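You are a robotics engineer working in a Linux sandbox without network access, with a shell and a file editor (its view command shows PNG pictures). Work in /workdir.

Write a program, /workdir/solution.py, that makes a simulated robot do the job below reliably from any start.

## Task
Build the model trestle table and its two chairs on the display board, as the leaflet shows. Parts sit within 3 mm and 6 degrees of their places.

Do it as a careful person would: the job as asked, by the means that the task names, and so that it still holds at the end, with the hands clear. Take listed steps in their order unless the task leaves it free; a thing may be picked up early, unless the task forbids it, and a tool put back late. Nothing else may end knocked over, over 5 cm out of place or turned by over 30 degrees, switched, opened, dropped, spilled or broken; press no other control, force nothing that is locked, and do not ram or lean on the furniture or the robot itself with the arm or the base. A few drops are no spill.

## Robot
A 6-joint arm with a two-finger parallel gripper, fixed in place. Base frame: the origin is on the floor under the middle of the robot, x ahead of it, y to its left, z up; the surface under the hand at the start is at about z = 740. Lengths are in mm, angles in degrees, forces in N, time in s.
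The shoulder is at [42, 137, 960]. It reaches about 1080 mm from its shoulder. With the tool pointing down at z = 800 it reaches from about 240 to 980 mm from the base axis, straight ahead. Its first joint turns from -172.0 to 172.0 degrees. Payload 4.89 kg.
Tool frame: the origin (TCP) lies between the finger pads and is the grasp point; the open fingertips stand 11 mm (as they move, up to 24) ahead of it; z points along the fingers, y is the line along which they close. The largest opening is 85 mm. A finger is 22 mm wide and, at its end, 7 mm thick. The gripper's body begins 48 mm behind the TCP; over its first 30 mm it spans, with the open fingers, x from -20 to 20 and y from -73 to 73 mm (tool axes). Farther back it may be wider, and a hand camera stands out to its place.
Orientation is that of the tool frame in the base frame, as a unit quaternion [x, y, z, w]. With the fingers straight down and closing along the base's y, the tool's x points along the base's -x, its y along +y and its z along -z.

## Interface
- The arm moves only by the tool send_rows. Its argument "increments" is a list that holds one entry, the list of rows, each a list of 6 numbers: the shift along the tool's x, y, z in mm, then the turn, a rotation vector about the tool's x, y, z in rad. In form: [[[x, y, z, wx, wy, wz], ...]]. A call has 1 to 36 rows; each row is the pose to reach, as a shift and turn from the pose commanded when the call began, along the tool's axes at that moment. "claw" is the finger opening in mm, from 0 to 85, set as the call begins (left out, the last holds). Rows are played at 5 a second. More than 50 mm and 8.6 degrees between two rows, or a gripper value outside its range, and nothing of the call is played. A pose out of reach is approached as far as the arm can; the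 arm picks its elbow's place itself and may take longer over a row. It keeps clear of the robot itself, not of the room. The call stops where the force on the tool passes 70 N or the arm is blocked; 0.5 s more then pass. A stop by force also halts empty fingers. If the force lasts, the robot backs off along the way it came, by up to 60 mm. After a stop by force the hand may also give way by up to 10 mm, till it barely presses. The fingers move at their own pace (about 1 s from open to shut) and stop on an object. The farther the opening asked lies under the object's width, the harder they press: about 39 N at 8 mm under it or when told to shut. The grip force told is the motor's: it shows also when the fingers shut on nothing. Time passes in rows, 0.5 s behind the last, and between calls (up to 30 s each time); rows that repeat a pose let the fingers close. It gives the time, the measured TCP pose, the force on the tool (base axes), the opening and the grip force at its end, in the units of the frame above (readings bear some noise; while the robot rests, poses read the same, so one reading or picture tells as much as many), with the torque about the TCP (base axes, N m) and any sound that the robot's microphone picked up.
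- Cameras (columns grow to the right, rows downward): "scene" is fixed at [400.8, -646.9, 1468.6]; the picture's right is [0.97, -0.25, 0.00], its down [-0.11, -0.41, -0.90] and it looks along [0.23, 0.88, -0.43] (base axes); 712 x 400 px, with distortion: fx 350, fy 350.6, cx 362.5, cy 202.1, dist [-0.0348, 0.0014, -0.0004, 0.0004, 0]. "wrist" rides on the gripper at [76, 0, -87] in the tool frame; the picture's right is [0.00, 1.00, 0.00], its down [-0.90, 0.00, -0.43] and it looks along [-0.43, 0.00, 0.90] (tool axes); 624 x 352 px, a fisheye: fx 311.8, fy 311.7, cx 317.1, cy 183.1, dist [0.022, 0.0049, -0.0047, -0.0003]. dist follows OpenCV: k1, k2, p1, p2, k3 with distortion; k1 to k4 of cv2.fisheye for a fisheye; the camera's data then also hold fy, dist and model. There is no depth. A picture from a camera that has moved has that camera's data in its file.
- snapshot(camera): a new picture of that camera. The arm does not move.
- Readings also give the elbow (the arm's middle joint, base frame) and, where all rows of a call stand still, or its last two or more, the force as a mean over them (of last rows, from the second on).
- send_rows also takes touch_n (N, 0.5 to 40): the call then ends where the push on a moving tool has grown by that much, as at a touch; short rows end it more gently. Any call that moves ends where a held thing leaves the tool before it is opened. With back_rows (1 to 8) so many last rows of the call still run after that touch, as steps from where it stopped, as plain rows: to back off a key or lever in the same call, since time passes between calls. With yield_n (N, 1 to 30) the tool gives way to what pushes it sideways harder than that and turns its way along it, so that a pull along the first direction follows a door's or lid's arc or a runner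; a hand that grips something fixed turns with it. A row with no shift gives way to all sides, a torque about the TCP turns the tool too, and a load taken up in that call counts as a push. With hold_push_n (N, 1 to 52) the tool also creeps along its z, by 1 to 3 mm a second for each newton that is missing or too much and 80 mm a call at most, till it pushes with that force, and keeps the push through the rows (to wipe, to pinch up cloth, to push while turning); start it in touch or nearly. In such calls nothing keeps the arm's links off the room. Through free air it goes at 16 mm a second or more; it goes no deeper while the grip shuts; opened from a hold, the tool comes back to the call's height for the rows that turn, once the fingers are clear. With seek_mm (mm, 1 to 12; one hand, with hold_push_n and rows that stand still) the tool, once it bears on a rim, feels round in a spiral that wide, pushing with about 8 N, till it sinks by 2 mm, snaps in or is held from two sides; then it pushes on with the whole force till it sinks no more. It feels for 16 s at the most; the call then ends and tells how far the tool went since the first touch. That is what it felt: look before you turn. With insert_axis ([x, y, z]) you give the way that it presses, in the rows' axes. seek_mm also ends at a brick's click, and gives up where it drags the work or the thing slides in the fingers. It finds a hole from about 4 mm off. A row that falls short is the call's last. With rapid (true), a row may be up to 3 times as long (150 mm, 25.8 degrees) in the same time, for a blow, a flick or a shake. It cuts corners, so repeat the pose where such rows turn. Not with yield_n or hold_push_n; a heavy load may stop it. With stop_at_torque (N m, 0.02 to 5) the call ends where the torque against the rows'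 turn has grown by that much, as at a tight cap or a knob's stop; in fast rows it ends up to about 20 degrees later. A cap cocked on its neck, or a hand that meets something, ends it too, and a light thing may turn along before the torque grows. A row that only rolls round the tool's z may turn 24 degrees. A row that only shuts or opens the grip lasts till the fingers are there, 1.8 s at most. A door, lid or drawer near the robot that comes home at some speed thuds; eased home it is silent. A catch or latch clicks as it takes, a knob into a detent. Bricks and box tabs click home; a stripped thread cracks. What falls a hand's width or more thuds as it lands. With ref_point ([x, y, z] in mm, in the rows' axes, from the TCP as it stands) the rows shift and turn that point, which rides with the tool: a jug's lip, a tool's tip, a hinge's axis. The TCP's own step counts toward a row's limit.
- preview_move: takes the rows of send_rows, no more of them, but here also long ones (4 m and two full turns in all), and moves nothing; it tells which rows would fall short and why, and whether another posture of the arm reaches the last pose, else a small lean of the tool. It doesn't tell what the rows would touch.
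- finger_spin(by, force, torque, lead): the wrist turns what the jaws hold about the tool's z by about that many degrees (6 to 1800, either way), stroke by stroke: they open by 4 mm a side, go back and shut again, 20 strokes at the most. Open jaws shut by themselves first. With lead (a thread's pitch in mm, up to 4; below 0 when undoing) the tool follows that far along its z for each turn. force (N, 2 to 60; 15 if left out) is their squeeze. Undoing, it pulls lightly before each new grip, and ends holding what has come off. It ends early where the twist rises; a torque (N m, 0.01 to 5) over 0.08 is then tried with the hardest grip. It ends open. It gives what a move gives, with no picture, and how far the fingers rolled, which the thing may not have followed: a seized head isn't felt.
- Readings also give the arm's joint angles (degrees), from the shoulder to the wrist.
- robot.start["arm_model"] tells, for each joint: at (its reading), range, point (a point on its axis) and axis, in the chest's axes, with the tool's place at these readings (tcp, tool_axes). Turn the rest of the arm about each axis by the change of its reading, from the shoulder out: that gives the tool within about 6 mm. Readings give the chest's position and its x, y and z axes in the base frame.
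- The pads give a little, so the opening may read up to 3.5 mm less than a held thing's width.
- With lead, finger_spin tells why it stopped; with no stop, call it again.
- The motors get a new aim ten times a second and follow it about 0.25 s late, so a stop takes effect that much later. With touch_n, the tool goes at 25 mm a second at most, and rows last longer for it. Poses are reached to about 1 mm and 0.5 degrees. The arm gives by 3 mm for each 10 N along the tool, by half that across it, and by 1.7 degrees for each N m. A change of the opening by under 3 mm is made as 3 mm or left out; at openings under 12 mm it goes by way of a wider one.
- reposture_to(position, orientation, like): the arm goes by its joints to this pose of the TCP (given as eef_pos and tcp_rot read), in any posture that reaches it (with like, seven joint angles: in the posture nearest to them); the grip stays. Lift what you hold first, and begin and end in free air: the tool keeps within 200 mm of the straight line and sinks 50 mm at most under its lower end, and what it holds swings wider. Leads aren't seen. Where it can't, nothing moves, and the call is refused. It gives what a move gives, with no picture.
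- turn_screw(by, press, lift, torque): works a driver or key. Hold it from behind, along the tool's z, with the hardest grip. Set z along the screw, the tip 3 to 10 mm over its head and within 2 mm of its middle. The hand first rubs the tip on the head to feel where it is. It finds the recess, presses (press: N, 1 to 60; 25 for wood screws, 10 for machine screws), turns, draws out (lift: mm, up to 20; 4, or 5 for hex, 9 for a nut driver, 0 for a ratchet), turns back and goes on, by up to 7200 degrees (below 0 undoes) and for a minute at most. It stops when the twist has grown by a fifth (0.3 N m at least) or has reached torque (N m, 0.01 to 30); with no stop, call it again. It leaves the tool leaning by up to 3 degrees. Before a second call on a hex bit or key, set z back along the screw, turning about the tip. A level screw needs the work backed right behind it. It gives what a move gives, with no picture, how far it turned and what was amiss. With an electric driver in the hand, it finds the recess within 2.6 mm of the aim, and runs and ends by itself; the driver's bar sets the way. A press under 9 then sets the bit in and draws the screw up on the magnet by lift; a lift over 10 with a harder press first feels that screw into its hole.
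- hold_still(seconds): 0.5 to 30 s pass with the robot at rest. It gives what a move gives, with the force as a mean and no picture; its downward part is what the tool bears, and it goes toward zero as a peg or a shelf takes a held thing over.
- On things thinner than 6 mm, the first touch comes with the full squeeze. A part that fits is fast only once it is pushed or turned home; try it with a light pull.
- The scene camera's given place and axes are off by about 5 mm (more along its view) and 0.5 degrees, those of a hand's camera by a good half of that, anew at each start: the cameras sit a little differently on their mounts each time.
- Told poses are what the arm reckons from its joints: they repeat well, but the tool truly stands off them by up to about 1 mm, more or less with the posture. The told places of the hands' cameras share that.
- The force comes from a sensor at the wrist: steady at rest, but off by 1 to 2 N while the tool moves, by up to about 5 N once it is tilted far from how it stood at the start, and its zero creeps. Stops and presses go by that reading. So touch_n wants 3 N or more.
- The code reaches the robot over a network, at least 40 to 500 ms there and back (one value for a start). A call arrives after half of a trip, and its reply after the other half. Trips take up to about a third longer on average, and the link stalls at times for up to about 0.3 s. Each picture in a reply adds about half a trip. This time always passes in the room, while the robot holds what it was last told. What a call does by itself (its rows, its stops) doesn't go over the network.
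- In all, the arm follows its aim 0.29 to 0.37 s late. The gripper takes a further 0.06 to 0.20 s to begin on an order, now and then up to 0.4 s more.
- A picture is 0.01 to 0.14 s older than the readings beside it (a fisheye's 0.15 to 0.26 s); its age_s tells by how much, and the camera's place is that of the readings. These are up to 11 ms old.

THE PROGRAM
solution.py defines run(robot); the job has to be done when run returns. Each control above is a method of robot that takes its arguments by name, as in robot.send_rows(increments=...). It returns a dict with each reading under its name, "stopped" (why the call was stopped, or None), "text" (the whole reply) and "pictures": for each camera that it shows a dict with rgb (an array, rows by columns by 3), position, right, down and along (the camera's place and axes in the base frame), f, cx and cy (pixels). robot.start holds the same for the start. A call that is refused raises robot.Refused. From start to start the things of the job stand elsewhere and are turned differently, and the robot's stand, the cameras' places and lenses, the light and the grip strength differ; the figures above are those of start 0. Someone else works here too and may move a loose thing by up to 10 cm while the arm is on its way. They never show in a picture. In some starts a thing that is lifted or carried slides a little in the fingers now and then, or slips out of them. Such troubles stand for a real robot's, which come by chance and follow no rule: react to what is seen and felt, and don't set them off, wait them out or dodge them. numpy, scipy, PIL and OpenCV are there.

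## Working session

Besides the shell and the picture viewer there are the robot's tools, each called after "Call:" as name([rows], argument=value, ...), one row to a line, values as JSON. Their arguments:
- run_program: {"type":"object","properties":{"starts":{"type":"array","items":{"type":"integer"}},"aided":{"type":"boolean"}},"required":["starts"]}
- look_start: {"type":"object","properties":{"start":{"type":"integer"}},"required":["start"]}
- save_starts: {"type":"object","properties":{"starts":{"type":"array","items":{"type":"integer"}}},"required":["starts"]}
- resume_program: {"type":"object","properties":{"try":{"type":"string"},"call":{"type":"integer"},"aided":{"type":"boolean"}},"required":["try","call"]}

Start 0 reads:
time: 0.0
eef_pos: [524.9, 196.2, 989.7]
tcp_rot: [0.001, 1.0, 0.0, 0.0]
wrist_force: [0.0, 0.0, 0.0]
ft_torque: [0.0, 0.0, 0.0]
width: 85.1
gripper_force: 0.0
joint angles: [7.5, 3.4, 0.0, 109.5, 112.9, 90.0, 7.5]
elbow: [84.1, 10.0, 1384.1]
chest position: [0.1, -0.0, 960.0]
chest axes: [[1.0, 0.0, 0.0], [0.0, 1.0, 0.0], [0.0, 0.0, 1.0]]
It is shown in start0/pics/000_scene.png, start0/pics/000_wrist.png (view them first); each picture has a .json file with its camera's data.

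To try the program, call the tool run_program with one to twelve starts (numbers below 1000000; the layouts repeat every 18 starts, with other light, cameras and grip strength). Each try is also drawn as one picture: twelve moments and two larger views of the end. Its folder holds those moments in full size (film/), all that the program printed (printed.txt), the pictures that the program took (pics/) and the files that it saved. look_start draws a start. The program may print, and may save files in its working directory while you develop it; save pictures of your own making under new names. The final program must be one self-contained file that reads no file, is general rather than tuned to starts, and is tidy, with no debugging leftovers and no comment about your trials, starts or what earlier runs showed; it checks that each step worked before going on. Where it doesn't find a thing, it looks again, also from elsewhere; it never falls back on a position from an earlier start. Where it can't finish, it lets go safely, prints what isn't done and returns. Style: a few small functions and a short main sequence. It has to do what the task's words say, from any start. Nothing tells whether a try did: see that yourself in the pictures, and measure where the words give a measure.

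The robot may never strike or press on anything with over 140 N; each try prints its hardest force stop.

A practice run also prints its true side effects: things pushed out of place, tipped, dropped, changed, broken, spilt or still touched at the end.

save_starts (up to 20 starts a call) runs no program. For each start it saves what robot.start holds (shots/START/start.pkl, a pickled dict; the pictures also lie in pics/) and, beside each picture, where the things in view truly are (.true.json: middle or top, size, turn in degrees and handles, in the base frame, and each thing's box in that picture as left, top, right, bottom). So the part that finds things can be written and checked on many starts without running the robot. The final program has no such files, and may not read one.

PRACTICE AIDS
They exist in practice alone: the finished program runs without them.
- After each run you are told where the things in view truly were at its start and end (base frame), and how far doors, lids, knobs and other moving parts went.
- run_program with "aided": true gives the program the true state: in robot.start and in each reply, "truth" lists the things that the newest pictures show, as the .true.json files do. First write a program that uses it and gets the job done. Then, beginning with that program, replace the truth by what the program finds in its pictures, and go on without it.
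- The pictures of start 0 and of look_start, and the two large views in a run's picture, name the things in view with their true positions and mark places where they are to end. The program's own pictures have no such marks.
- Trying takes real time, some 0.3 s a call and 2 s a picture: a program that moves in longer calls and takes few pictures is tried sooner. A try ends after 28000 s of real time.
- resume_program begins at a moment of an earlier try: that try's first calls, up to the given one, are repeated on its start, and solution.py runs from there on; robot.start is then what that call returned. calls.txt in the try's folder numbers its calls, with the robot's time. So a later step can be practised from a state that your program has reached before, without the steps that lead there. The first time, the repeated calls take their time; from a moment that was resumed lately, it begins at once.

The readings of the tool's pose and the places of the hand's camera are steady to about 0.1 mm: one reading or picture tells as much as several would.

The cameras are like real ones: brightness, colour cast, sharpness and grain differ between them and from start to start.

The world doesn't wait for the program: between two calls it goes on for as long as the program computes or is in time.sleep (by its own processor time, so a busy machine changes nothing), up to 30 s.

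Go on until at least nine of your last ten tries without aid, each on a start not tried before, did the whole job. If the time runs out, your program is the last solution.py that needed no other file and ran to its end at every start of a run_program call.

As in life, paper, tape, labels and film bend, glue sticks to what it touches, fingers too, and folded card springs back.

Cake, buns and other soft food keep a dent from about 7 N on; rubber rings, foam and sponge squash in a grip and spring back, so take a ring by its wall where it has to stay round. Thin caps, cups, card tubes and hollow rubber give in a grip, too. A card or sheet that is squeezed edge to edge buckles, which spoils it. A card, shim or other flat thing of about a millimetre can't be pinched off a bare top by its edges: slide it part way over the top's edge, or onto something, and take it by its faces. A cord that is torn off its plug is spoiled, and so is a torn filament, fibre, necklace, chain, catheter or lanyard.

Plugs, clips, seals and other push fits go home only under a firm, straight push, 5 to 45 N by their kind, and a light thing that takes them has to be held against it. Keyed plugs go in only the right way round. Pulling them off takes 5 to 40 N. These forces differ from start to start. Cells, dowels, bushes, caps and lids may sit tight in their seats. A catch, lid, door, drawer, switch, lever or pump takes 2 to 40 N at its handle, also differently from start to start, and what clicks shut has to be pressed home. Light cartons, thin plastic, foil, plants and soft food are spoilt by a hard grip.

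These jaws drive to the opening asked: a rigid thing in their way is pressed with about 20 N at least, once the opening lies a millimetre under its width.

```bash
cd /workdir; ls -laR . | head -50; cat start0/pics/*.json
```

```text
.:
total 16
drwxr-xr-x  4 agent agent 4096 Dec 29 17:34 .
drwxr-xr-x 22 root  root  4096 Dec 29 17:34 ..
drwxr-xr-x  2 agent agent 4096 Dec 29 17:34 pics
drwxr-xr-x  3 agent agent 4096 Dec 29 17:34 start0

./pics:
total 8
drwxr-xr-x 2 agent agent 4096 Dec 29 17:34 .
drwxr-xr-x 4 agent agent 4096 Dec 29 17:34 ..

./start0:
total 12
drwxr-xr-x 3 agent agent 4096 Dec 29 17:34 .
drwxr-xr-x 4 agent agent 4096 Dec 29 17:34 ..
drwxr-xr-x 2 agent agent 4096 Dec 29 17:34 pics

./start0/pics:
total 780
drwxr-xr-x 2 agent agent   4096 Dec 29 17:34 .
drwxr-xr-x 3 agent agent   4096 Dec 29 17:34 ..
-rw-r--r-- 1 agent agent    275 Jan  1  1970 000_scene.json
-rw-r--r-- 1 agent agent 444355 Jan  1  1970 000_scene.png
-rw-r--r-- 1 agent agent    270 Jan  1  1970 000_wrist.json
-rw-r--r-- 1 agent agent 332609 Jan  1  1970 000_wrist.png
{"position": [400.8, -646.9, 1468.6], "right": [0.9675, -0.253, 0.0], "down": [-0.1077, -0.4119, -0.9049], "along": [0.2289, 0.8754, -0.4257], "f": 350.0, "cx": 362.5, "cy": 202.1, "fy": 350.6, "dist": [-0.0348, 0.0014, -0.0004, 0.0004, 0], "model": "radial", "age_s": 0.028}{"position": [448.3, 196.9, 1076.4], "right": [0.0015, 1.0, -0.0011], "down": [0.9027, -0.001, 0.4302], "along": [0.4302, -0.0016, -0.9027], "f": 311.8, "cx": 317.1, "cy": 183.1, "fy": 311.7, "dist": [0.022, 0.0049, -0.0047, -0.0003], "model": "fisheye", "age_s": 0.215}
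```

View /workdir/start0/pics/000_scene.png

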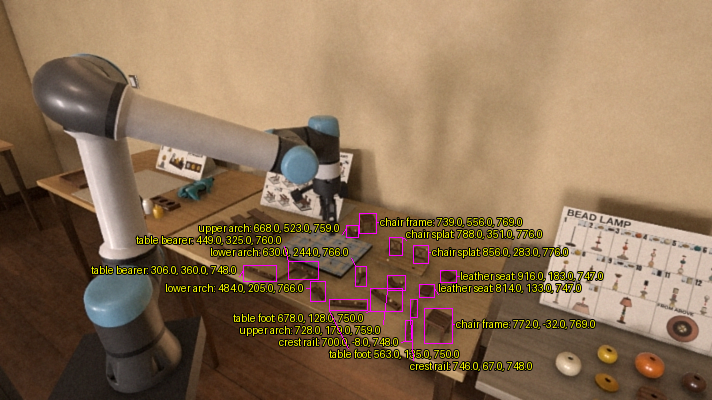

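View /workdir/start0/pics/000_wrist.png

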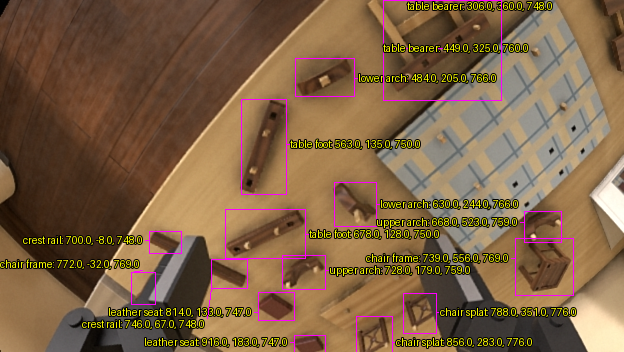

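Call:
save_starts(starts=[0,1,2,3,4,5,6,7,8,9,10,11,12,13,14,15,16,17])

```text
shots/0: start.pkl, pics/000_scene.true.json, pics/000_wrist.true.json
shots/1: start.pkl, pics/000_scene.true.json, pics/000_wrist.true.json
shots/2: start.pkl, pics/000_scene.true.json, pics/000_wrist.true.json
shots/3: start.pkl, pics/000_scene.true.json, pics/000_wrist.true.json
shots/4: start.pkl, pics/000_scene.true.json, pics/000_wrist.true.json
shots/5: start.pkl, pics/000_scene.true.json, pics/000_wrist.true.json
shots/6: start.pkl, pics/000_scene.true.json, pics/000_wrist.true.json
shots/7: start.pkl, pics/000_scene.true.json, pics/000_wrist.true.json
shots/8: start.pkl, pics/000_scene.true.json, pics/000_wrist.true.json
shots/9: start.pkl, pics/000_scene.true.json, pics/000_wrist.true.json
shots/10: start.pkl, pics/000_scene.true.json, pics/000_wrist.true.json
shots/11: start.pkl, pics/000_scene.true.json, pics/000_wrist.true.json
shots/12: start.pkl, pics/000_scene.true.json, pics/000_wrist.true.json
shots/13: start.pkl, pics/000_scene.true.json, pics/000_wrist.true.json
shots/14: start.pkl, pics/000_scene.true.json, pics/000_wrist.true.json
shots/15: start.pkl, pics/000_scene.true.json, pics/000_wrist.true.json
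shots/16: start.pkl, pics/000_scene.true.json, pics/000_wrist.true.json
shots/17: start.pkl, pics/000_scene.true.json, pics/000_wrist.true.json
```

```bash
cd /workdir; ls -R shots | head -30; nproc; free -g; python3 -c "import cv2, scipy, numpy; print(cv2.__version__, scipy.__version__, numpy.__version__)"; pip list 2>/dev/null
```

```text
shots:
0
1
10
11
12
13
14
15
16
17
2
3
4
5
6
7
8
9

shots/0:
pics
start.pkl

shots/0/pics:
000_scene.json
000_scene.png
000_scene.true.json
000_wrist.json
000_wrist.png
2
               total        used        free      shared  buff/cache   available
Mem:               3           0           3           0           0           3
Swap:              0           0           0
4.12.0 1.16.1 2.3.5
```

```bash
cd /workdir; python3 -c "
import pickle,json
s=pickle.load(open('shots/0/start.pkl','rb'))
for k,v in s.items():
    if k=='pictures':
        for c,p in v.items():
            print(c,{a:(b if a!='rgb' else b.shape) for a,b in p.items()})
    else: print(k,':',v)
for c in ['scene','wrist']:
    t=json.load(open(f'shots/0/pics/000_{c}.true.json'))
    print(c, type(t))
    if isinstance(t,dict):
        for k,v in t.items():
            print(k)
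            if isinstance(v,list):
                for x in v: print('  ',x)
            else: print(v)
    else:
        for x in t: print(x)
"; python3 --version; which gcc g++ cc; python3 -c "import matplotlib; print(matplotlib.__version__)"; python3 -c "import numba"; python3 -c "import torch"; python3 -c "import sklearn"
```

```text
stopped : None
text : time: 0.0
eef_pos: [524.9, 196.2, 989.7]
tcp_rot: [0.001, 1.0, 0.0, 0.0]
wrist_force: [0.0, 0.0, 0.0]
ft_torque: [0.0, 0.0, 0.0]
width: 85.1
gripper_force: 0.0
joint angles: [7.5, 3.4, 0.0, 109.5, 112.9, 90.0, 7.5]
elbow: [84.1, 10.0, 1384.1]
chest position: [0.1, -0.0, 960.0]
chest axes: [[1.0, 0.0, 0.0], [0.0, 1.0, 0.0], [0.0, 0.0, 1.0]]
time : 0.0
eef_pos : [524.9, 196.2, 989.7]
tcp_rot : [0.001, 1.0, 0.0, 0.0]
wrist_force : [0.0, 0.0, 0.0]
ft_torque : [0.0, 0.0, 0.0]
width : 85.1
gripper_force : 0.0
joint angles : [7.5, 3.4, 0.0, 109.5, 112.9, 90.0, 7.5]
elbow : [84.1, 10.0, 1384.1]
chest position : [0.1, -0.0, 960.0]
chest axes : [[1.0, 0.0, 0.0], [0.0, 1.0, 0.0], [0.0, 0.0, 1.0]]
scene {'position': array([ 400.8, -646.9, 1468.6]), 'right': array([ 0.9675, -0.253 ,  0.    ]), 'down': array([-0.1077, -0.4119, -0.9049]), 'along': array([ 0.2289,  0.8754, -0.4257]), 'f': 350.0, 'cx': 362.5, 'cy': 202.1, 'fy': 350.6, 'dist': array([-0.0348,  0.0014, -0.0004,  0.0004,  0.    ]), 'model': 'radial', 'age_s': 0.028, 'rgb': (400, 712, 3)}
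wrist {'position': array([ 448.3,  196.9, 1076.4]), 'right': array([ 0.0015,  1.    , -0.0011]), 'down': array([ 0.9027, -0.001 ,  0.4302]), 'along': array([ 0.4302, -0.0016, -0.9027]), 'f': 311.8, 'cx': 317.1, 'cy': 183.1, 'fy': 311.7, 'dist': array([ 0.022 ,  0.0049, -0.0047, -0.0003]), 'model': 'fisheye', 'age_s': 0.215, 'rgb': (352, 624, 3)}
arm_model : {'at': [7.48, 3.41, 0.0, 109.47, 112.89, 90.0, 7.54], 'range': [[-170.0, 170.0], [-95.0, 112.0], [0.0, 0.0], [2.0, 164.0], [-66.0, 273.0], [-170.0, 170.0], [-175.0, 175.0]], 'point': [[60.0, 0.0, 0.0], [42.0, 136.8, 0.0], [42.0, 136.8, 0.0], [84.1, 10.2, 424.2], [442.2, 57.3, 271.9], [425.7, 183.2, 271.9], [524.9, 196.2, 171.9]], 'axis': [[0.0, 0.0, 1.0], [-0.1303, 0.9915, 0.0], [0.0, 0.0, 0.0], [-0.1303, 0.9915, 0.0], [0.1303, -0.9915, 0.0], [-0.9915, -0.1303, -0.0003], [0.0003, 0.0, -1.0]], 'slides': [False, False, False, False, False, False, False], 'tcp': [524.9, 196.2, 29.9], 'tool_axes': [[-1.0, 0.0009, -0.0003], [0.0009, 1.0, 0.0], [0.0003, 0.0, -1.0]]}
scene <class 'dict'>
time_s
0.0
things
   {'name': 'table foot', 'centre': [678.0, 128.0, 750.0], 'size': [18.0, 112.0, 20.0], 'yaw': 29.0, 'tilt': 0, 'foot_top_z': [740.0, 760.0], 'box': [370, 288, 402, 311]}
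   {'name': 'lower arch', 'centre': [630.0, 244.0, 766.0], 'size': [14.0, 59.0, 52.0], 'yaw': -41.0, 'tilt': 0, 'foot_top_z': [740.0, 791.0], 'box': [355, 266, 366, 286]}
   {'name': 'upper arch', 'centre': [728.0, 179.0, 759.0], 'size': [14.0, 60.0, 38.0], 'yaw': -143.0, 'tilt': 0, 'foot_top_z': [740.0, 778.0], 'box': [387, 275, 405, 290]}
   {'name': 'table bearer', 'centre': [306.0, 360.0, 748.0], 'size': [16.0, 128.0, 17.0], 'yaw': 48.0, 'tilt': 0, 'foot_top_z': [740.0, 757.0], 'box': [243, 265, 276, 281]}
   {'name': 'chair frame', 'centre': [772.0, -32.0, 769.0], 'size': [56.0, 54.0, 57.0], 'yaw': 129.0, 'tilt': 0, 'foot_top_z': [740.0, 797.0], 'box': [424, 308, 452, 343]}
   {'name': 'chair splat', 'centre': [788.0, 351.0, 776.0], 'size': [52.0, 7.0, 65.0], 'yaw': -45.0, 'tilt': 0, 'foot_top_z': [744.0, 809.0], 'box': [389, 237, 402, 255]}
   {'name': 'crest rail', 'centre': [700.0, -8.0, 748.0], 'size': [59.0, 11.0, 17.0], 'yaw': 61.0, 'tilt': 0, 'foot_top_z': [740.0, 757.0], 'box': [405, 320, 412, 341]}
   {'name': 'leather seat', 'centre': [814.0, 133.0, 747.0], 'size': [43.0, 35.0, 14.0], 'yaw': 45.0, 'tilt': 0, 'foot_top_z': [740.0, 754.0], 'box': [419, 284, 434, 297]}
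   {'name': 'table foot', 'centre': [563.0, 135.0, 750.0], 'size': [18.0, 112.0, 20.0], 'yaw': 68.0, 'tilt': 0, 'foot_top_z': [740.0, 760.0], 'box': [329, 299, 367, 310]}
   {'name': 'lower arch', 'centre': [484.0, 205.0, 766.0], 'size': [14.0, 59.0, 52.0], 'yaw': 28.0, 'tilt': 0, 'foot_top_z': [740.0, 791.0], 'box': [310, 281, 325, 301]}
   {'name': 'upper arch', 'centre': [668.0, 523.0, 759.0], 'size': [14.0, 60.0, 38.0], 'yaw': 28.0, 'tilt': 0, 'foot_top_z': [740.0, 778.0], 'box': [346, 225, 358, 237]}
   {'name': 'table bearer', 'centre': [449.0, 325.0, 760.0], 'size': [16.0, 128.0, 17.0], 'yaw': -141.0, 'tilt': 0, 'foot_top_z': [752.0, 769.0], 'box': [288, 261, 318, 279]}
   {'name': 'chair frame', 'centre': [739.0, 556.0, 769.0], 'size': [56.0, 54.0, 57.0], 'yaw': 178.0, 'tilt': 0, 'foot_top_z': [740.0, 797.0], 'box': [359, 213, 376, 233]}
   {'name': 'chair splat', 'centre': [856.0, 283.0, 776.0], 'size': [52.0, 7.0, 65.0], 'yaw': -45.0, 'tilt': 0, 'foot_top_z': [744.0, 809.0], 'box': [413, 245, 428, 263]}
   {'name': 'crest rail', 'centre': [746.0, 67.0, 748.0], 'size': [59.0, 11.0, 17.0], 'yaw': -121.0, 'tilt': 0, 'foot_top_z': [740.0, 757.0], 'box': [410, 299, 417, 317]}
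   {'name': 'leather seat', 'centre': [916.0, 183.0, 747.0], 'size': [43.0, 35.0, 14.0], 'yaw': 113.0, 'tilt': 0, 'foot_top_z': [740.0, 754.0], 'box': [440, 270, 456, 282]}
wrist <class 'dict'>
time_s
0.0
things
   {'name': 'table foot', 'centre': [678.0, 128.0, 750.0], 'size': [18.0, 112.0, 20.0], 'yaw': 29.0, 'tilt': 0, 'foot_top_z': [740.0, 760.0], 'box': [225, 209, 305, 258]}
   {'name': 'lower arch', 'centre': [630.0, 244.0, 766.0], 'size': [14.0, 59.0, 52.0], 'yaw': -41.0, 'tilt': 0, 'foot_top_z': [740.0, 791.0], 'box': [334, 182, 376, 226]}
   {'name': 'upper arch', 'centre': [728.0, 179.0, 759.0], 'size': [14.0, 60.0, 38.0], 'yaw': -143.0, 'tilt': 0, 'foot_top_z': [740.0, 778.0], 'box': [282, 255, 325, 289]}
   {'name': 'table bearer', 'centre': [306.0, 360.0, 748.0], 'size': [16.0, 128.0, 17.0], 'yaw': 48.0, 'tilt': 0, 'foot_top_z': [740.0, 757.0], 'box': [407, -125, 537, -9]}
   {'name': 'chair frame', 'centre': [772.0, -32.0, 769.0], 'size': [56.0, 54.0, 57.0], 'yaw': 129.0, 'tilt': 0, 'foot_top_z': [740.0, 797.0], 'box': [131, 272, 155, 304]}
   {'name': 'chair splat', 'centre': [788.0, 351.0, 776.0], 'size': [52.0, 7.0, 65.0], 'yaw': -45.0, 'tilt': 0, 'foot_top_z': [744.0, 809.0], 'box': [403, 293, 436, 333]}
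   {'name': 'crest rail', 'centre': [700.0, -8.0, 748.0], 'size': [59.0, 11.0, 17.0], 'yaw': 61.0, 'tilt': 0, 'foot_top_z': [740.0, 757.0], 'box': [149, 231, 181, 253]}
   {'name': 'leather seat', 'centre': [814.0, 133.0, 747.0], 'size': [43.0, 35.0, 14.0], 'yaw': 45.0, 'tilt': 0, 'foot_top_z': [740.0, 754.0], 'box': [258, 292, 294, 320]}
   {'name': 'table foot', 'centre': [563.0, 135.0, 750.0], 'size': [18.0, 112.0, 20.0], 'yaw': 68.0, 'tilt': 0, 'foot_top_z': [740.0, 760.0], 'box': [241, 99, 286, 194]}
   {'name': 'lower arch', 'centre': [484.0, 205.0, 766.0], 'size': [14.0, 59.0, 52.0], 'yaw': 28.0, 'tilt': 0, 'foot_top_z': [740.0, 791.0], 'box': [295, 58, 354, 96]}
   {'name': 'upper arch', 'centre': [668.0, 523.0, 759.0], 'size': [14.0, 60.0, 38.0], 'yaw': 28.0, 'tilt': 0, 'foot_top_z': [740.0, 778.0], 'box': [524, 211, 561, 242]}
   {'name': 'table bearer', 'centre': [449.0, 325.0, 760.0], 'size': [16.0, 128.0, 17.0], 'yaw': -141.0, 'tilt': 0, 'foot_top_z': [752.0, 769.0], 'box': [383, 0, 501, 100]}
   {'name': 'chair frame', 'centre': [739.0, 556.0, 769.0], 'size': [56.0, 54.0, 57.0], 'yaw': 178.0, 'tilt': 0, 'foot_top_z': [740.0, 797.0], 'box': [515, 238, 573, 295]}
   {'name': 'chair splat', 'centre': [856.0, 283.0, 776.0], 'size': [52.0, 7.0, 65.0], 'yaw': -45.0, 'tilt': 0, 'foot_top_z': [744.0, 809.0], 'box': [356, 316, 392, 361]}
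   {'name': 'crest rail', 'centre': [746.0, 67.0, 748.0], 'size': [59.0, 11.0, 17.0], 'yaw': -121.0, 'tilt': 0, 'foot_top_z': [740.0, 757.0], 'box': [211, 259, 247, 288]}
   {'name': 'leather seat', 'centre': [916.0, 183.0, 747.0], 'size': [43.0, 35.0, 14.0], 'yaw': 113.0, 'tilt': 0, 'foot_top_z': [740.0, 754.0], 'box': [294, 335, 325, 354]}
Python 3.13.15which: no gcc in (/usr/local/sbin:/usr/local/bin:/usr/sbin:/usr/bin:/sbin:/bin)
which: no g++ in (/usr/local/sbin:/usr/local/bin:/usr/sbin:/usr/bin:/sbin:/bin)
which: no cc in (/usr/local/sbin:/usr/local/bin:/usr/sbin:/usr/bin:/sbin:/bin)
Traceback (most recent call last):
  File "<string>", line 1, in <module>
    import matplotlib; print(matplotlib.__version__)
    ^^^^^^^^^^^^^^^^^
ModuleNotFoundError: No module named 'matplotlib'
Traceback (most recent call last):
  File "<string>", line 1, in <module>
    import numba
ModuleNotFoundError: No module named 'numba'
Traceback (most recent call last):
  File "<string>", line 1, in <module>
    import torch
ModuleNotFoundError: No module named 'torch'
Traceback (most recent call last):
  File "<string>", line 1, in <module>
    import sklearn
ModuleNotFoundError: No module named 'sklearn'
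```

Call:
look_start(start=1)

```text
time: 0.0
eef_pos: [554.4, 80.5, 1068.8]
tcp_rot: [0.0, 1.0, 0.0, 0.0]
wrist_force: [0.0, 0.0, 0.0]
ft_torque: [0.0, 0.0, 0.0]
width: 85.1
gripper_force: 0.1
joint angles: [-6.3, -0.3, 0.0, 101.2, 100.9, 90.0, -6.3]
elbow: [58.9, 7.2, 1385.0]
chest position: [-0.0, -0.1, 960.0]
chest axes: [[1.0, 0.0, 0.0], [0.0, 1.0, 0.0], [0.0, 0.0, 1.0]]
pictures: runs/002_start1/pics/000_scene.png, runs/002_start1/pics/000_wrist.png
```

View /workdir/runs/002_start1/pics/000_scene.png

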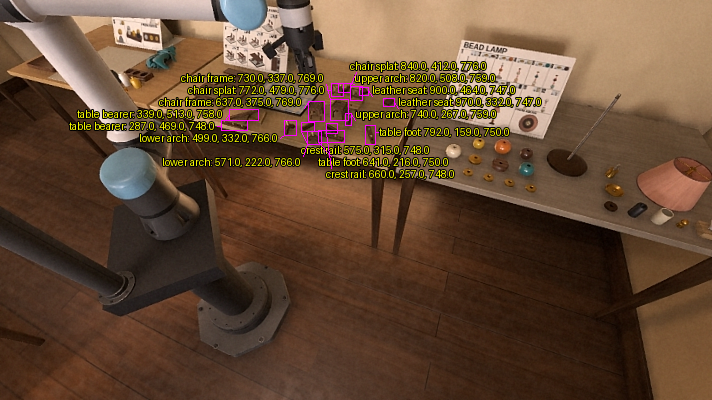

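View /workdir/runs/002_start1/pics/000_wrist.png

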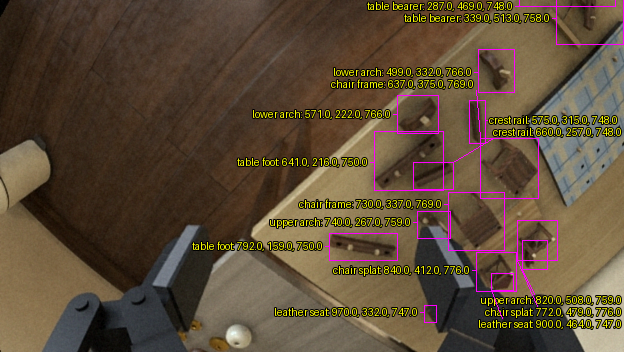

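```bash
cd /workdir; mkdir -p dev tmp; python3 -c "
import cv2,numpy as np
ims=[cv2.imread(f'shots/{i}/pics/000_scene.png') for i in range(18)]
print([i.shape for i in ims])
for k in range(3):
    m=np.vstack([np.hstack([cv2.resize(ims[k*6+r*2+c],(712,400)) for c in range(2)]) for r in range(3)])
    cv2.imwrite(f'tmp/sc{k}.png',m)
ims=[cv2.imread(f'shots/{i}/pics/000_wrist.png') for i in range(18)]
print([i.shape for i in ims])
for k in range(3):
    m=np.vstack([np.hstack([cv2.resize(ims[k*6+r*2+c],(712,400)) for c in range(2)]) for r in range(3)])
    cv2.imwrite(f'tmp/wr{k}.png',m)
"
```

```text
[(400, 712, 3), (400, 712, 3), (400, 712, 3), (400, 712, 3), (400, 712, 3), (400, 712, 3), (400, 712, 3), (400, 712, 3), (400, 712, 3), (400, 712, 3), (400, 712, 3), (400, 712, 3), (400, 712, 3), (400, 712, 3), (400, 712, 3), (400, 712, 3), (400, 712, 3), (400, 712, 3)]
[(352, 624, 3), (352, 624, 3), (352, 624, 3), (352, 624, 3), (352, 624, 3), (352, 624, 3), (352, 624, 3), (352, 624, 3), (352, 624, 3), (352, 624, 3), (352, 624, 3), (352, 624, 3), (352, 624, 3), (352, 624, 3), (352, 624, 3), (352, 624, 3), (352, 624, 3), (352, 624, 3)]
```

View /workdir/tmp/sc0.png

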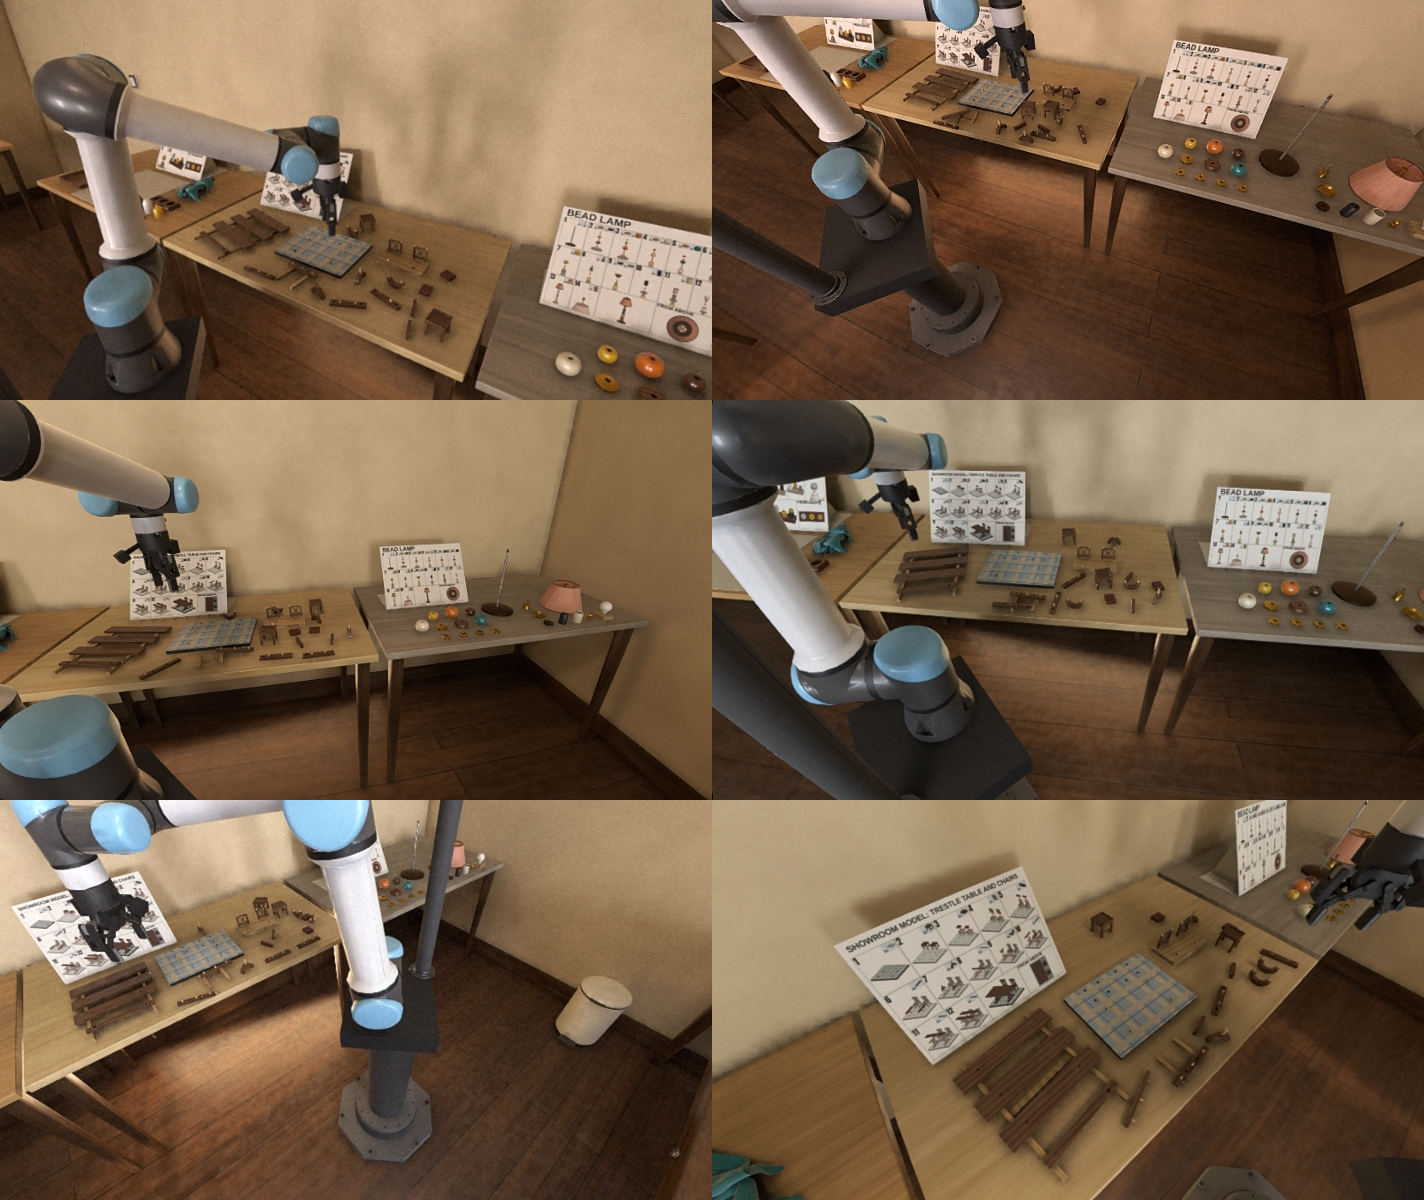

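View /workdir/tmp/wr0.png

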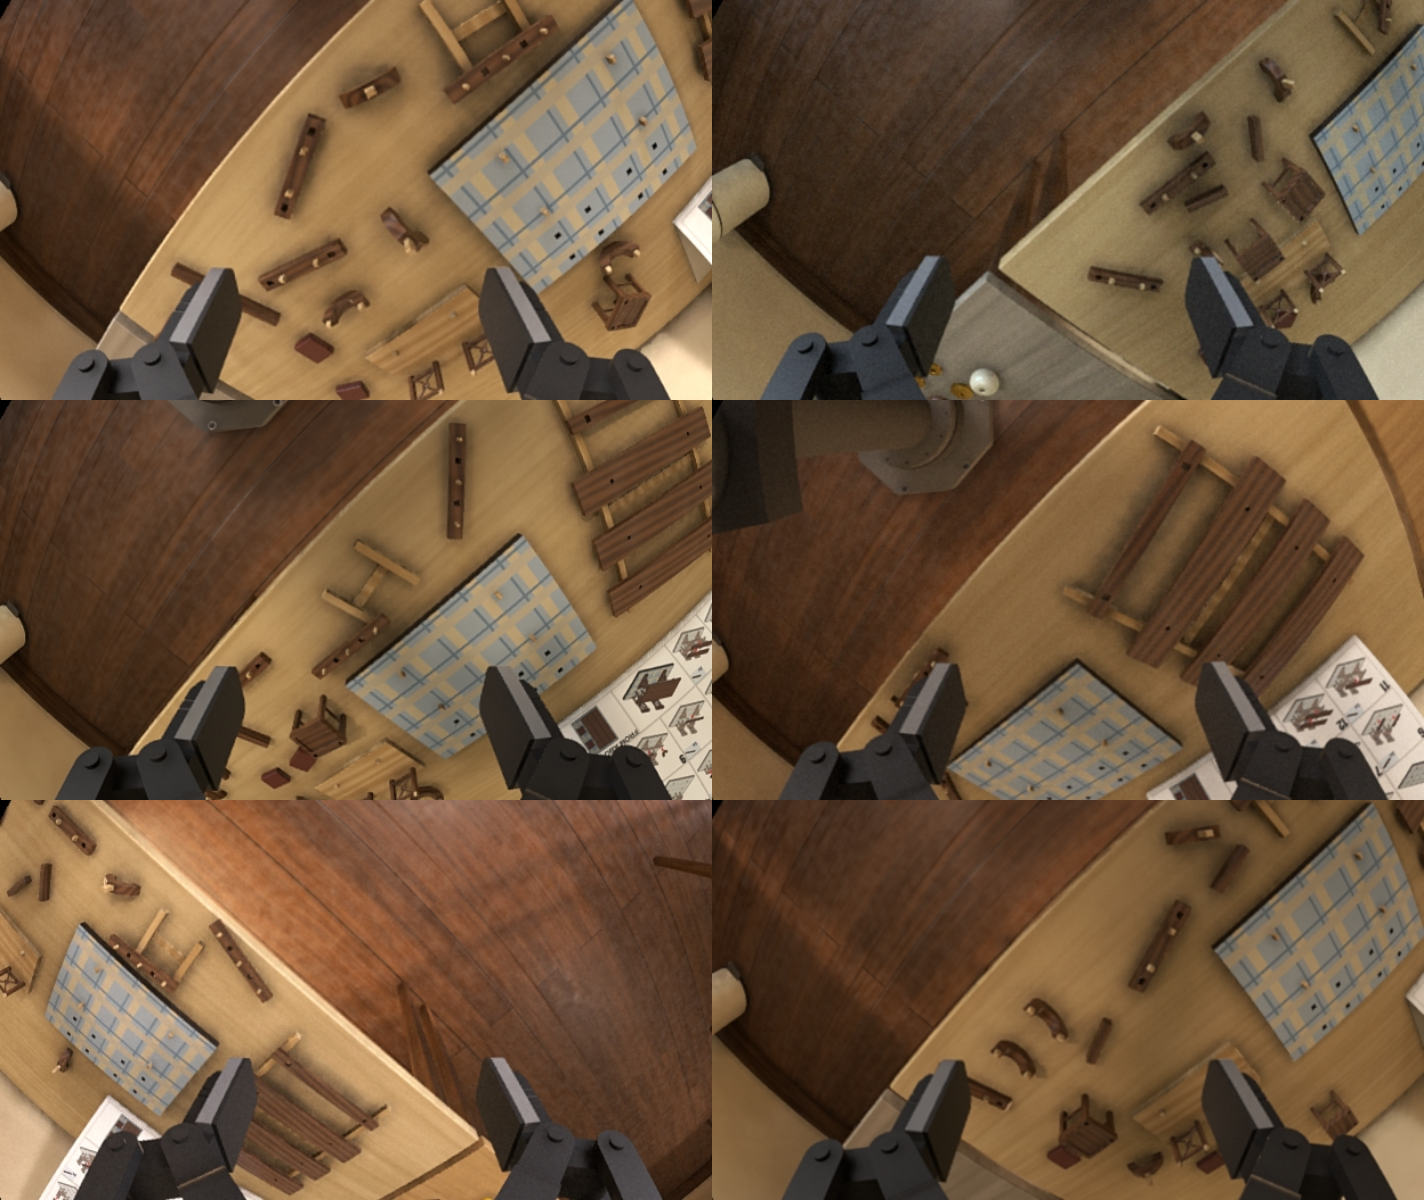

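```bash
cd /workdir; python3 -c "
import pickle,json
for i in [1,2,3,5]:
    s=pickle.load(open(f'shots/{i}/start.pkl','rb'))
    print(i,s['eef_pos'],s['tcp_rot'],s['chest position'],s['arm_model']['point'][:2])
    seen={}
    for c in ['scene','wrist']:
        t=json.load(open(f'shots/{i}/pics/000_{c}.true.json'))
        for x in t['things']:
            seen[(x['name'],tuple(x['centre']))]=x
    for k in sorted(seen):
        x=seen[k]
        print('   ',*[v for a,v in x.items() if a!='box'])
for i in range(18):
    s=pickle.load(open(f'shots/{i}/start.pkl','rb'))
    names=set()
    for c in ['scene','wrist']:
        t=json.load(open(f'shots/{i}/pics/000_{c}.true.json'))
        for x in t['things']: names.add((x['name'],tuple(x['centre'])))
    print(i,s['eef_pos'],s['tcp_rot'],s['chest position'],len(names), s['pictures']['wrist']['f'],s['pictures']['wrist']['position']-s['eef_pos'], s['pictures']['scene']['position'],s['pictures']['scene']['f'])
"
```

```text
1 [554.4, 80.5, 1068.8] [0.0, 1.0, 0.0, 0.0] [-0.0, -0.1, 960.0] [[60.0, 0.0, 0.0], [75.0, 137.2, 0.0]]
    chair frame [637.0, 375.0, 769.0] [56.0, 54.0, 57.0] -125.0 0 [740.0, 797.0]
    chair frame [730.0, 337.0, 769.0] [56.0, 54.0, 57.0] -45.0 0 [740.0, 797.0]
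    chair splat [772.0, 479.0, 776.0] [52.0, 7.0, 65.0] -45.0 0 [744.0, 809.0]
    chair splat [840.0, 412.0, 776.0] [52.0, 7.0, 65.0] -45.0 0 [744.0, 809.0]
    crest rail [575.0, 315.0, 748.0] [59.0, 11.0, 17.0] -163.0 0 [740.0, 757.0]
    crest rail [660.0, 257.0, 748.0] [59.0, 11.0, 17.0] 117.0 0 [740.0, 757.0]
    leather seat [900.0, 464.0, 747.0] [43.0, 35.0, 14.0] 88.0 0 [740.0, 754.0]
    leather seat [970.0, 332.0, 747.0] [43.0, 35.0, 14.0] -147.0 0 [740.0, 754.0]
    lower arch [499.0, 332.0, 766.0] [14.0, 59.0, 52.0] 127.0 0 [740.0, 791.0]
    lower arch [571.0, 222.0, 766.0] [14.0, 59.0, 52.0] 44.0 0 [740.0, 791.0]
    table bearer [287.0, 469.0, 748.0] [16.0, 128.0, 17.0] 45.0 0 [740.0, 757.0]
    table bearer [339.0, 513.0, 758.0] [16.0, 128.0, 17.0] 77.0 9 [740.0, 777.0]
    table foot [641.0, 216.0, 750.0] [18.0, 112.0, 20.0] 42.0 0 [740.0, 760.0]
    table foot [792.0, 159.0, 750.0] [18.0, 112.0, 20.0] 166.0 0 [740.0, 760.0]
    upper arch [740.0, 267.0, 759.0] [14.0, 60.0, 38.0] 144.0 0 [740.0, 778.0]
    upper arch [820.0, 508.0, 759.0] [14.0, 60.0, 38.0] 76.0 0 [740.0, 778.0]
2 [388.2, 390.5, 1040.8] [0.0, 1.0, 0.0, 0.0] [-0.1, 0.1, 959.9] [[60.0, 0.0, 0.0], [-18.6, 113.4, 0.0]]
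    chair frame [664.0, 333.0, 769.0] [56.0, 54.0, 57.0] -53.0 0 [740.0, 797.0]
    chair frame [959.0, 360.0, 769.0] [56.0, 54.0, 57.0] -41.0 0 [740.0, 797.0]
    chair splat [795.0, 458.0, 776.0] [52.0, 7.0, 65.0] -45.0 0 [744.0, 809.0]
    chair splat [864.0, 390.0, 776.0] [52.0, 7.0, 65.0] -45.0 0 [744.0, 809.0]
    crest rail [711.0, 221.0, 748.0] [59.0, 11.0, 17.0] -116.0 0 [740.0, 757.0]
    crest rail [799.0, 136.0, 748.0] [59.0, 11.0, 17.0] -144.0 0 [740.0, 757.0]
    leather seat [763.0, 297.0, 747.0] [43.0, 35.0, 14.0] 151.0 0 [740.0, 754.0]
    leather seat [818.0, 243.0, 747.0] [43.0, 35.0, 14.0] -52.0 0 [740.0, 754.0]
    lower arch [872.0, 108.0, 766.0] [14.0, 59.0, 52.0] -49.0 0 [740.0, 791.0]
    lower arch [892.0, 298.0, 766.0] [14.0, 59.0, 52.0] 167.0 0 [740.0, 791.0]
    table bearer [343.0, 493.0, 748.0] [16.0, 128.0, 17.0] -88.0 0 [740.0, 757.0]
    table bearer [545.0, 375.0, 756.0] [16.0, 128.0, 17.0] 46.0 7 [740.0, 771.0]
    table foot [602.0, 225.0, 750.0] [18.0, 112.0, 20.0] 43.0 0 [740.0, 760.0]
    table foot [693.0, 111.0, 750.0] [18.0, 112.0, 20.0] 45.0 0 [740.0, 760.0]
    upper arch [701.0, 636.0, 759.0] [14.0, 60.0, 38.0] -121.0 0 [740.0, 778.0]
    upper arch [856.0, 504.0, 759.0] [14.0, 60.0, 38.0] -175.0 0 [740.0, 778.0]
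3 [202.6, 466.9, 1013.3] [0.0, 1.0, 0.0, 0.0] [0.1, -0.0, 960.0] [[60.0, 0.0, 0.0], [-55.8, 75.0, 0.0]]
    chair frame [720.0, 167.0, 769.0] [56.0, 54.0, 57.0] -31.0 0 [740.0, 797.0]
    chair frame [810.0, 484.0, 769.0] [56.0, 54.0, 57.0] 149.0 0 [740.0, 797.0]
    chair splat [772.0, 338.0, 776.0] [52.0, 7.0, 65.0] -45.0 0 [744.0, 809.0]
    chair splat [840.0, 270.0, 776.0] [52.0, 7.0, 65.0] -45.0 0 [744.0, 809.0]
    crest rail [716.0, 13.0, 748.0] [59.0, 11.0, 17.0] 43.0 0 [740.0, 757.0]
    crest rail [820.0, 135.0, 748.0] [59.0, 11.0, 17.0] -160.0 0 [740.0, 757.0]
    leather seat [682.0, 88.0, 747.0] [43.0, 35.0, 14.0] -119.0 0 [740.0, 754.0]
    leather seat [867.0, 33.0, 747.0] [43.0, 35.0, 14.0] -116.0 0 [740.0, 754.0]
    lower arch [811.0, -12.0, 766.0] [14.0, 59.0, 52.0] -72.0 0 [740.0, 791.0]
    lower arch [961.0, 357.0, 766.0] [14.0, 59.0, 52.0] 37.0 0 [740.0, 791.0]
    table bearer [393.0, 265.0, 760.0] [16.0, 128.0, 17.0] -133.0 0 [752.0, 769.0]
    table bearer [463.0, 272.0, 760.0] [16.0, 128.0, 17.0] 40.0 0 [752.0, 769.0]
    table foot [524.0, 193.0, 750.0] [18.0, 112.0, 20.0] 130.0 0 [740.0, 760.0]
    table foot [652.0, 251.0, 750.0] [18.0, 112.0, 20.0] 96.0 0 [740.0, 760.0]
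    upper arch [563.0, 137.0, 759.0] [14.0, 60.0, 38.0] -138.0 0 [740.0, 778.0]
    upper arch [785.0, 89.0, 759.0] [14.0, 60.0, 38.0] -131.0 0 [740.0, 778.0]
5 [505.4, 218.7, 1029.7] [0.0, 1.0, 0.0, 0.0] [0.2, 0.0, 960.1] [[60.0, 0.0, 0.0], [34.9, 135.7, 0.0]]
    chair frame [772.0, 231.0, 769.0] [56.0, 54.0, 57.0] 48.0 0 [740.0, 797.0]
    chair frame [795.0, 644.0, 769.0] [56.0, 54.0, 57.0] 48.0 0 [740.0, 797.0]
    chair splat [737.0, 444.0, 776.0] [52.0, 7.0, 65.0] -45.0 0 [744.0, 809.0]
    chair splat [805.0, 376.0, 776.0] [52.0, 7.0, 65.0] -45.0 0 [744.0, 809.0]
    crest rail [441.0, 379.0, 748.0] [59.0, 11.0, 17.0] 150.0 0 [740.0, 757.0]
    crest rail [651.0, 243.0, 748.0] [59.0, 11.0, 17.0] -19.0 0 [740.0, 757.0]
    leather seat [864.0, 197.0, 747.0] [43.0, 35.0, 14.0] -137.0 0 [740.0, 754.0]
    leather seat [896.0, 444.0, 747.0] [43.0, 35.0, 14.0] 135.0 0 [740.0, 754.0]
    lower arch [408.0, 337.0, 766.0] [14.0, 59.0, 52.0] 14.0 0 [740.0, 791.0]
    lower arch [885.0, 328.0, 766.0] [14.0, 59.0, 52.0] 29.0 0 [740.0, 791.0]
    table bearer [241.0, 535.0, 748.0] [16.0, 128.0, 17.0] -114.0 90 [740.0, 756.0]
    table bearer [325.0, 419.0, 760.0] [16.0, 128.0, 17.0] 49.0 0 [752.0, 769.0]
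    table foot [533.0, 307.0, 750.0] [18.0, 112.0, 20.0] 65.0 0 [740.0, 760.0]
    table foot [727.0, 76.0, 750.0] [18.0, 112.0, 20.0] -32.0 0 [740.0, 760.0]
    upper arch [614.0, 182.0, 759.0] [14.0, 60.0, 38.0] -48.0 0 [740.0, 778.0]
    upper arch [668.0, 141.0, 759.0] [14.0, 60.0, 38.0] -43.0 0 [740.0, 778.0]
0 [524.9, 196.2, 989.7] [0.001, 1.0, 0.0, 0.0] [0.1, -0.0, 960.0] 16 311.8 [-76.6   0.7  86.7] [ 400.8 -646.9 1468.6] 350.0
1 [554.4, 80.5, 1068.8] [0.0, 1.0, 0.0, 0.0] [-0.0, -0.1, 960.0] 16 311.8 [-76.8  -0.3  86.7] [ 400.9 -648.  1466.8] 273.2
2 [388.2, 390.5, 1040.8] [0.0, 1.0, 0.0, 0.0] [-0.1, 0.1, 959.9] 16 311.8 [-77.2  -0.3  86.6] [  52.8 -498.2 1308.2] 294.4
3 [202.6, 466.9, 1013.3] [0.0, 1.0, 0.0, 0.0] [0.1, -0.0, 960.0] 16 311.8 [-76.7   0.6  86.7] [  51.6 -497.9 1467.3] 322.5
4 [631.1, 137.8, 1085.1] [0.0, 1.0, 0.0, 0.0] [-0.1, 0.1, 960.0] 16 311.8 [-76.9   0.2  86.5] [  50.3  647.6 1467.1] 296.9
5 [505.4, 218.7, 1029.7] [0.0, 1.0, 0.0, 0.0] [0.2, 0.0, 960.1] 16 311.8 [-76.4  -0.6  86.4] [  52.1  650.3 1307.3] 259.2
6 [536.6, 161.4, 1013.7] [0.0, 1.0, 0.002, -0.001] [0.1, -0.1, 960.1] 16 311.8 [-76.3   0.1  86.8] [ 401.3 -498.2 1467.4] 273.3
7 [558.5, -48.6, 1062.4] [0.0, 1.0, 0.0, 0.0] [0.1, 0.1, 959.8] 16 311.8 [-77.3  -0.3  86.3] [  51.9  499.7 1467.2] 333.0
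8 [560.3, 32.7, 1078.9] [-0.001, 1.0, 0.0, 0.001] [-0.2, 0.1, 960.1] 16 311.8 [-77.3   0.7  86.4] [ 398.9 -646.9 1308.4] 323.4
9 [639.5, -78.9, 1086.5] [0.0, 1.0, 0.0, 0.0] [0.1, 0.2, 959.9] 16 311.8 [-75.8   0.8  86.4] [ 399.  -646.7 1308.7] 318.9
10 [606.2, -64.2, 1044.8] [-0.001, 1.0, 0.0, 0.0] [-0.2, 0.1, 959.9] 16 311.8 [-75.9  -0.7  86.5] [  52.5  650.4 1467.6] 245.4
11 [260.8, 357.0, 1015.8] [-0.002, 1.0, -0.002, 0.001] [0.0, 0.1, 960.1] 16 311.8 [-76.4  -0.7  86.4] [ 398.5 -646.8 1309.5] 277.8
12 [471.7, 207.6, 1071.6] [0.001, 1.0, -0.001, -0.001] [-0.0, 0.1, 960.2] 16 311.8 [-75.6  -0.4  86.6] [ 400.3  500.2 1306.1] 245.4
13 [577.0, 75.8, 995.5] [0.0, 1.0, 0.0, 0.0] [0.1, -0.1, 960.0] 16 311.8 [-77.3   0.   86.4] [ 400.7  499.9 1466.7] 264.6
14 [548.8, 113.5, 987.3] [0.0, 1.0, 0.0, 0.0] [0.0, 0.3, 959.7] 16 311.8 [-75.8  -0.6  86.5] [ 221.1  500.3 1466.8] 270.4
15 [560.2, -14.6, 1085.1] [0.0, 1.0, 0.0, 0.0] [0.1, -0.1, 960.0] 16 311.8 [-75.9   0.7  86.7] [  52.1  650.2 1307.3] 245.4
16 [524.2, -44.6, 1037.9] [-0.001, 1.0, 0.0, 0.0] [-0.1, 0.1, 960.0] 16 311.8 [-76.3   0.6  86.8] [  51.3  648.6 1466.6] 273.0
17 [318.4, 338.5, 1087.3] [-0.001, 1.0, -0.002, 0.002] [0.1, 0.2, 959.9] 16 311.8 [-77.1   0.5  86.7] [  51.6  649.6 1466. ] 347.8
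```

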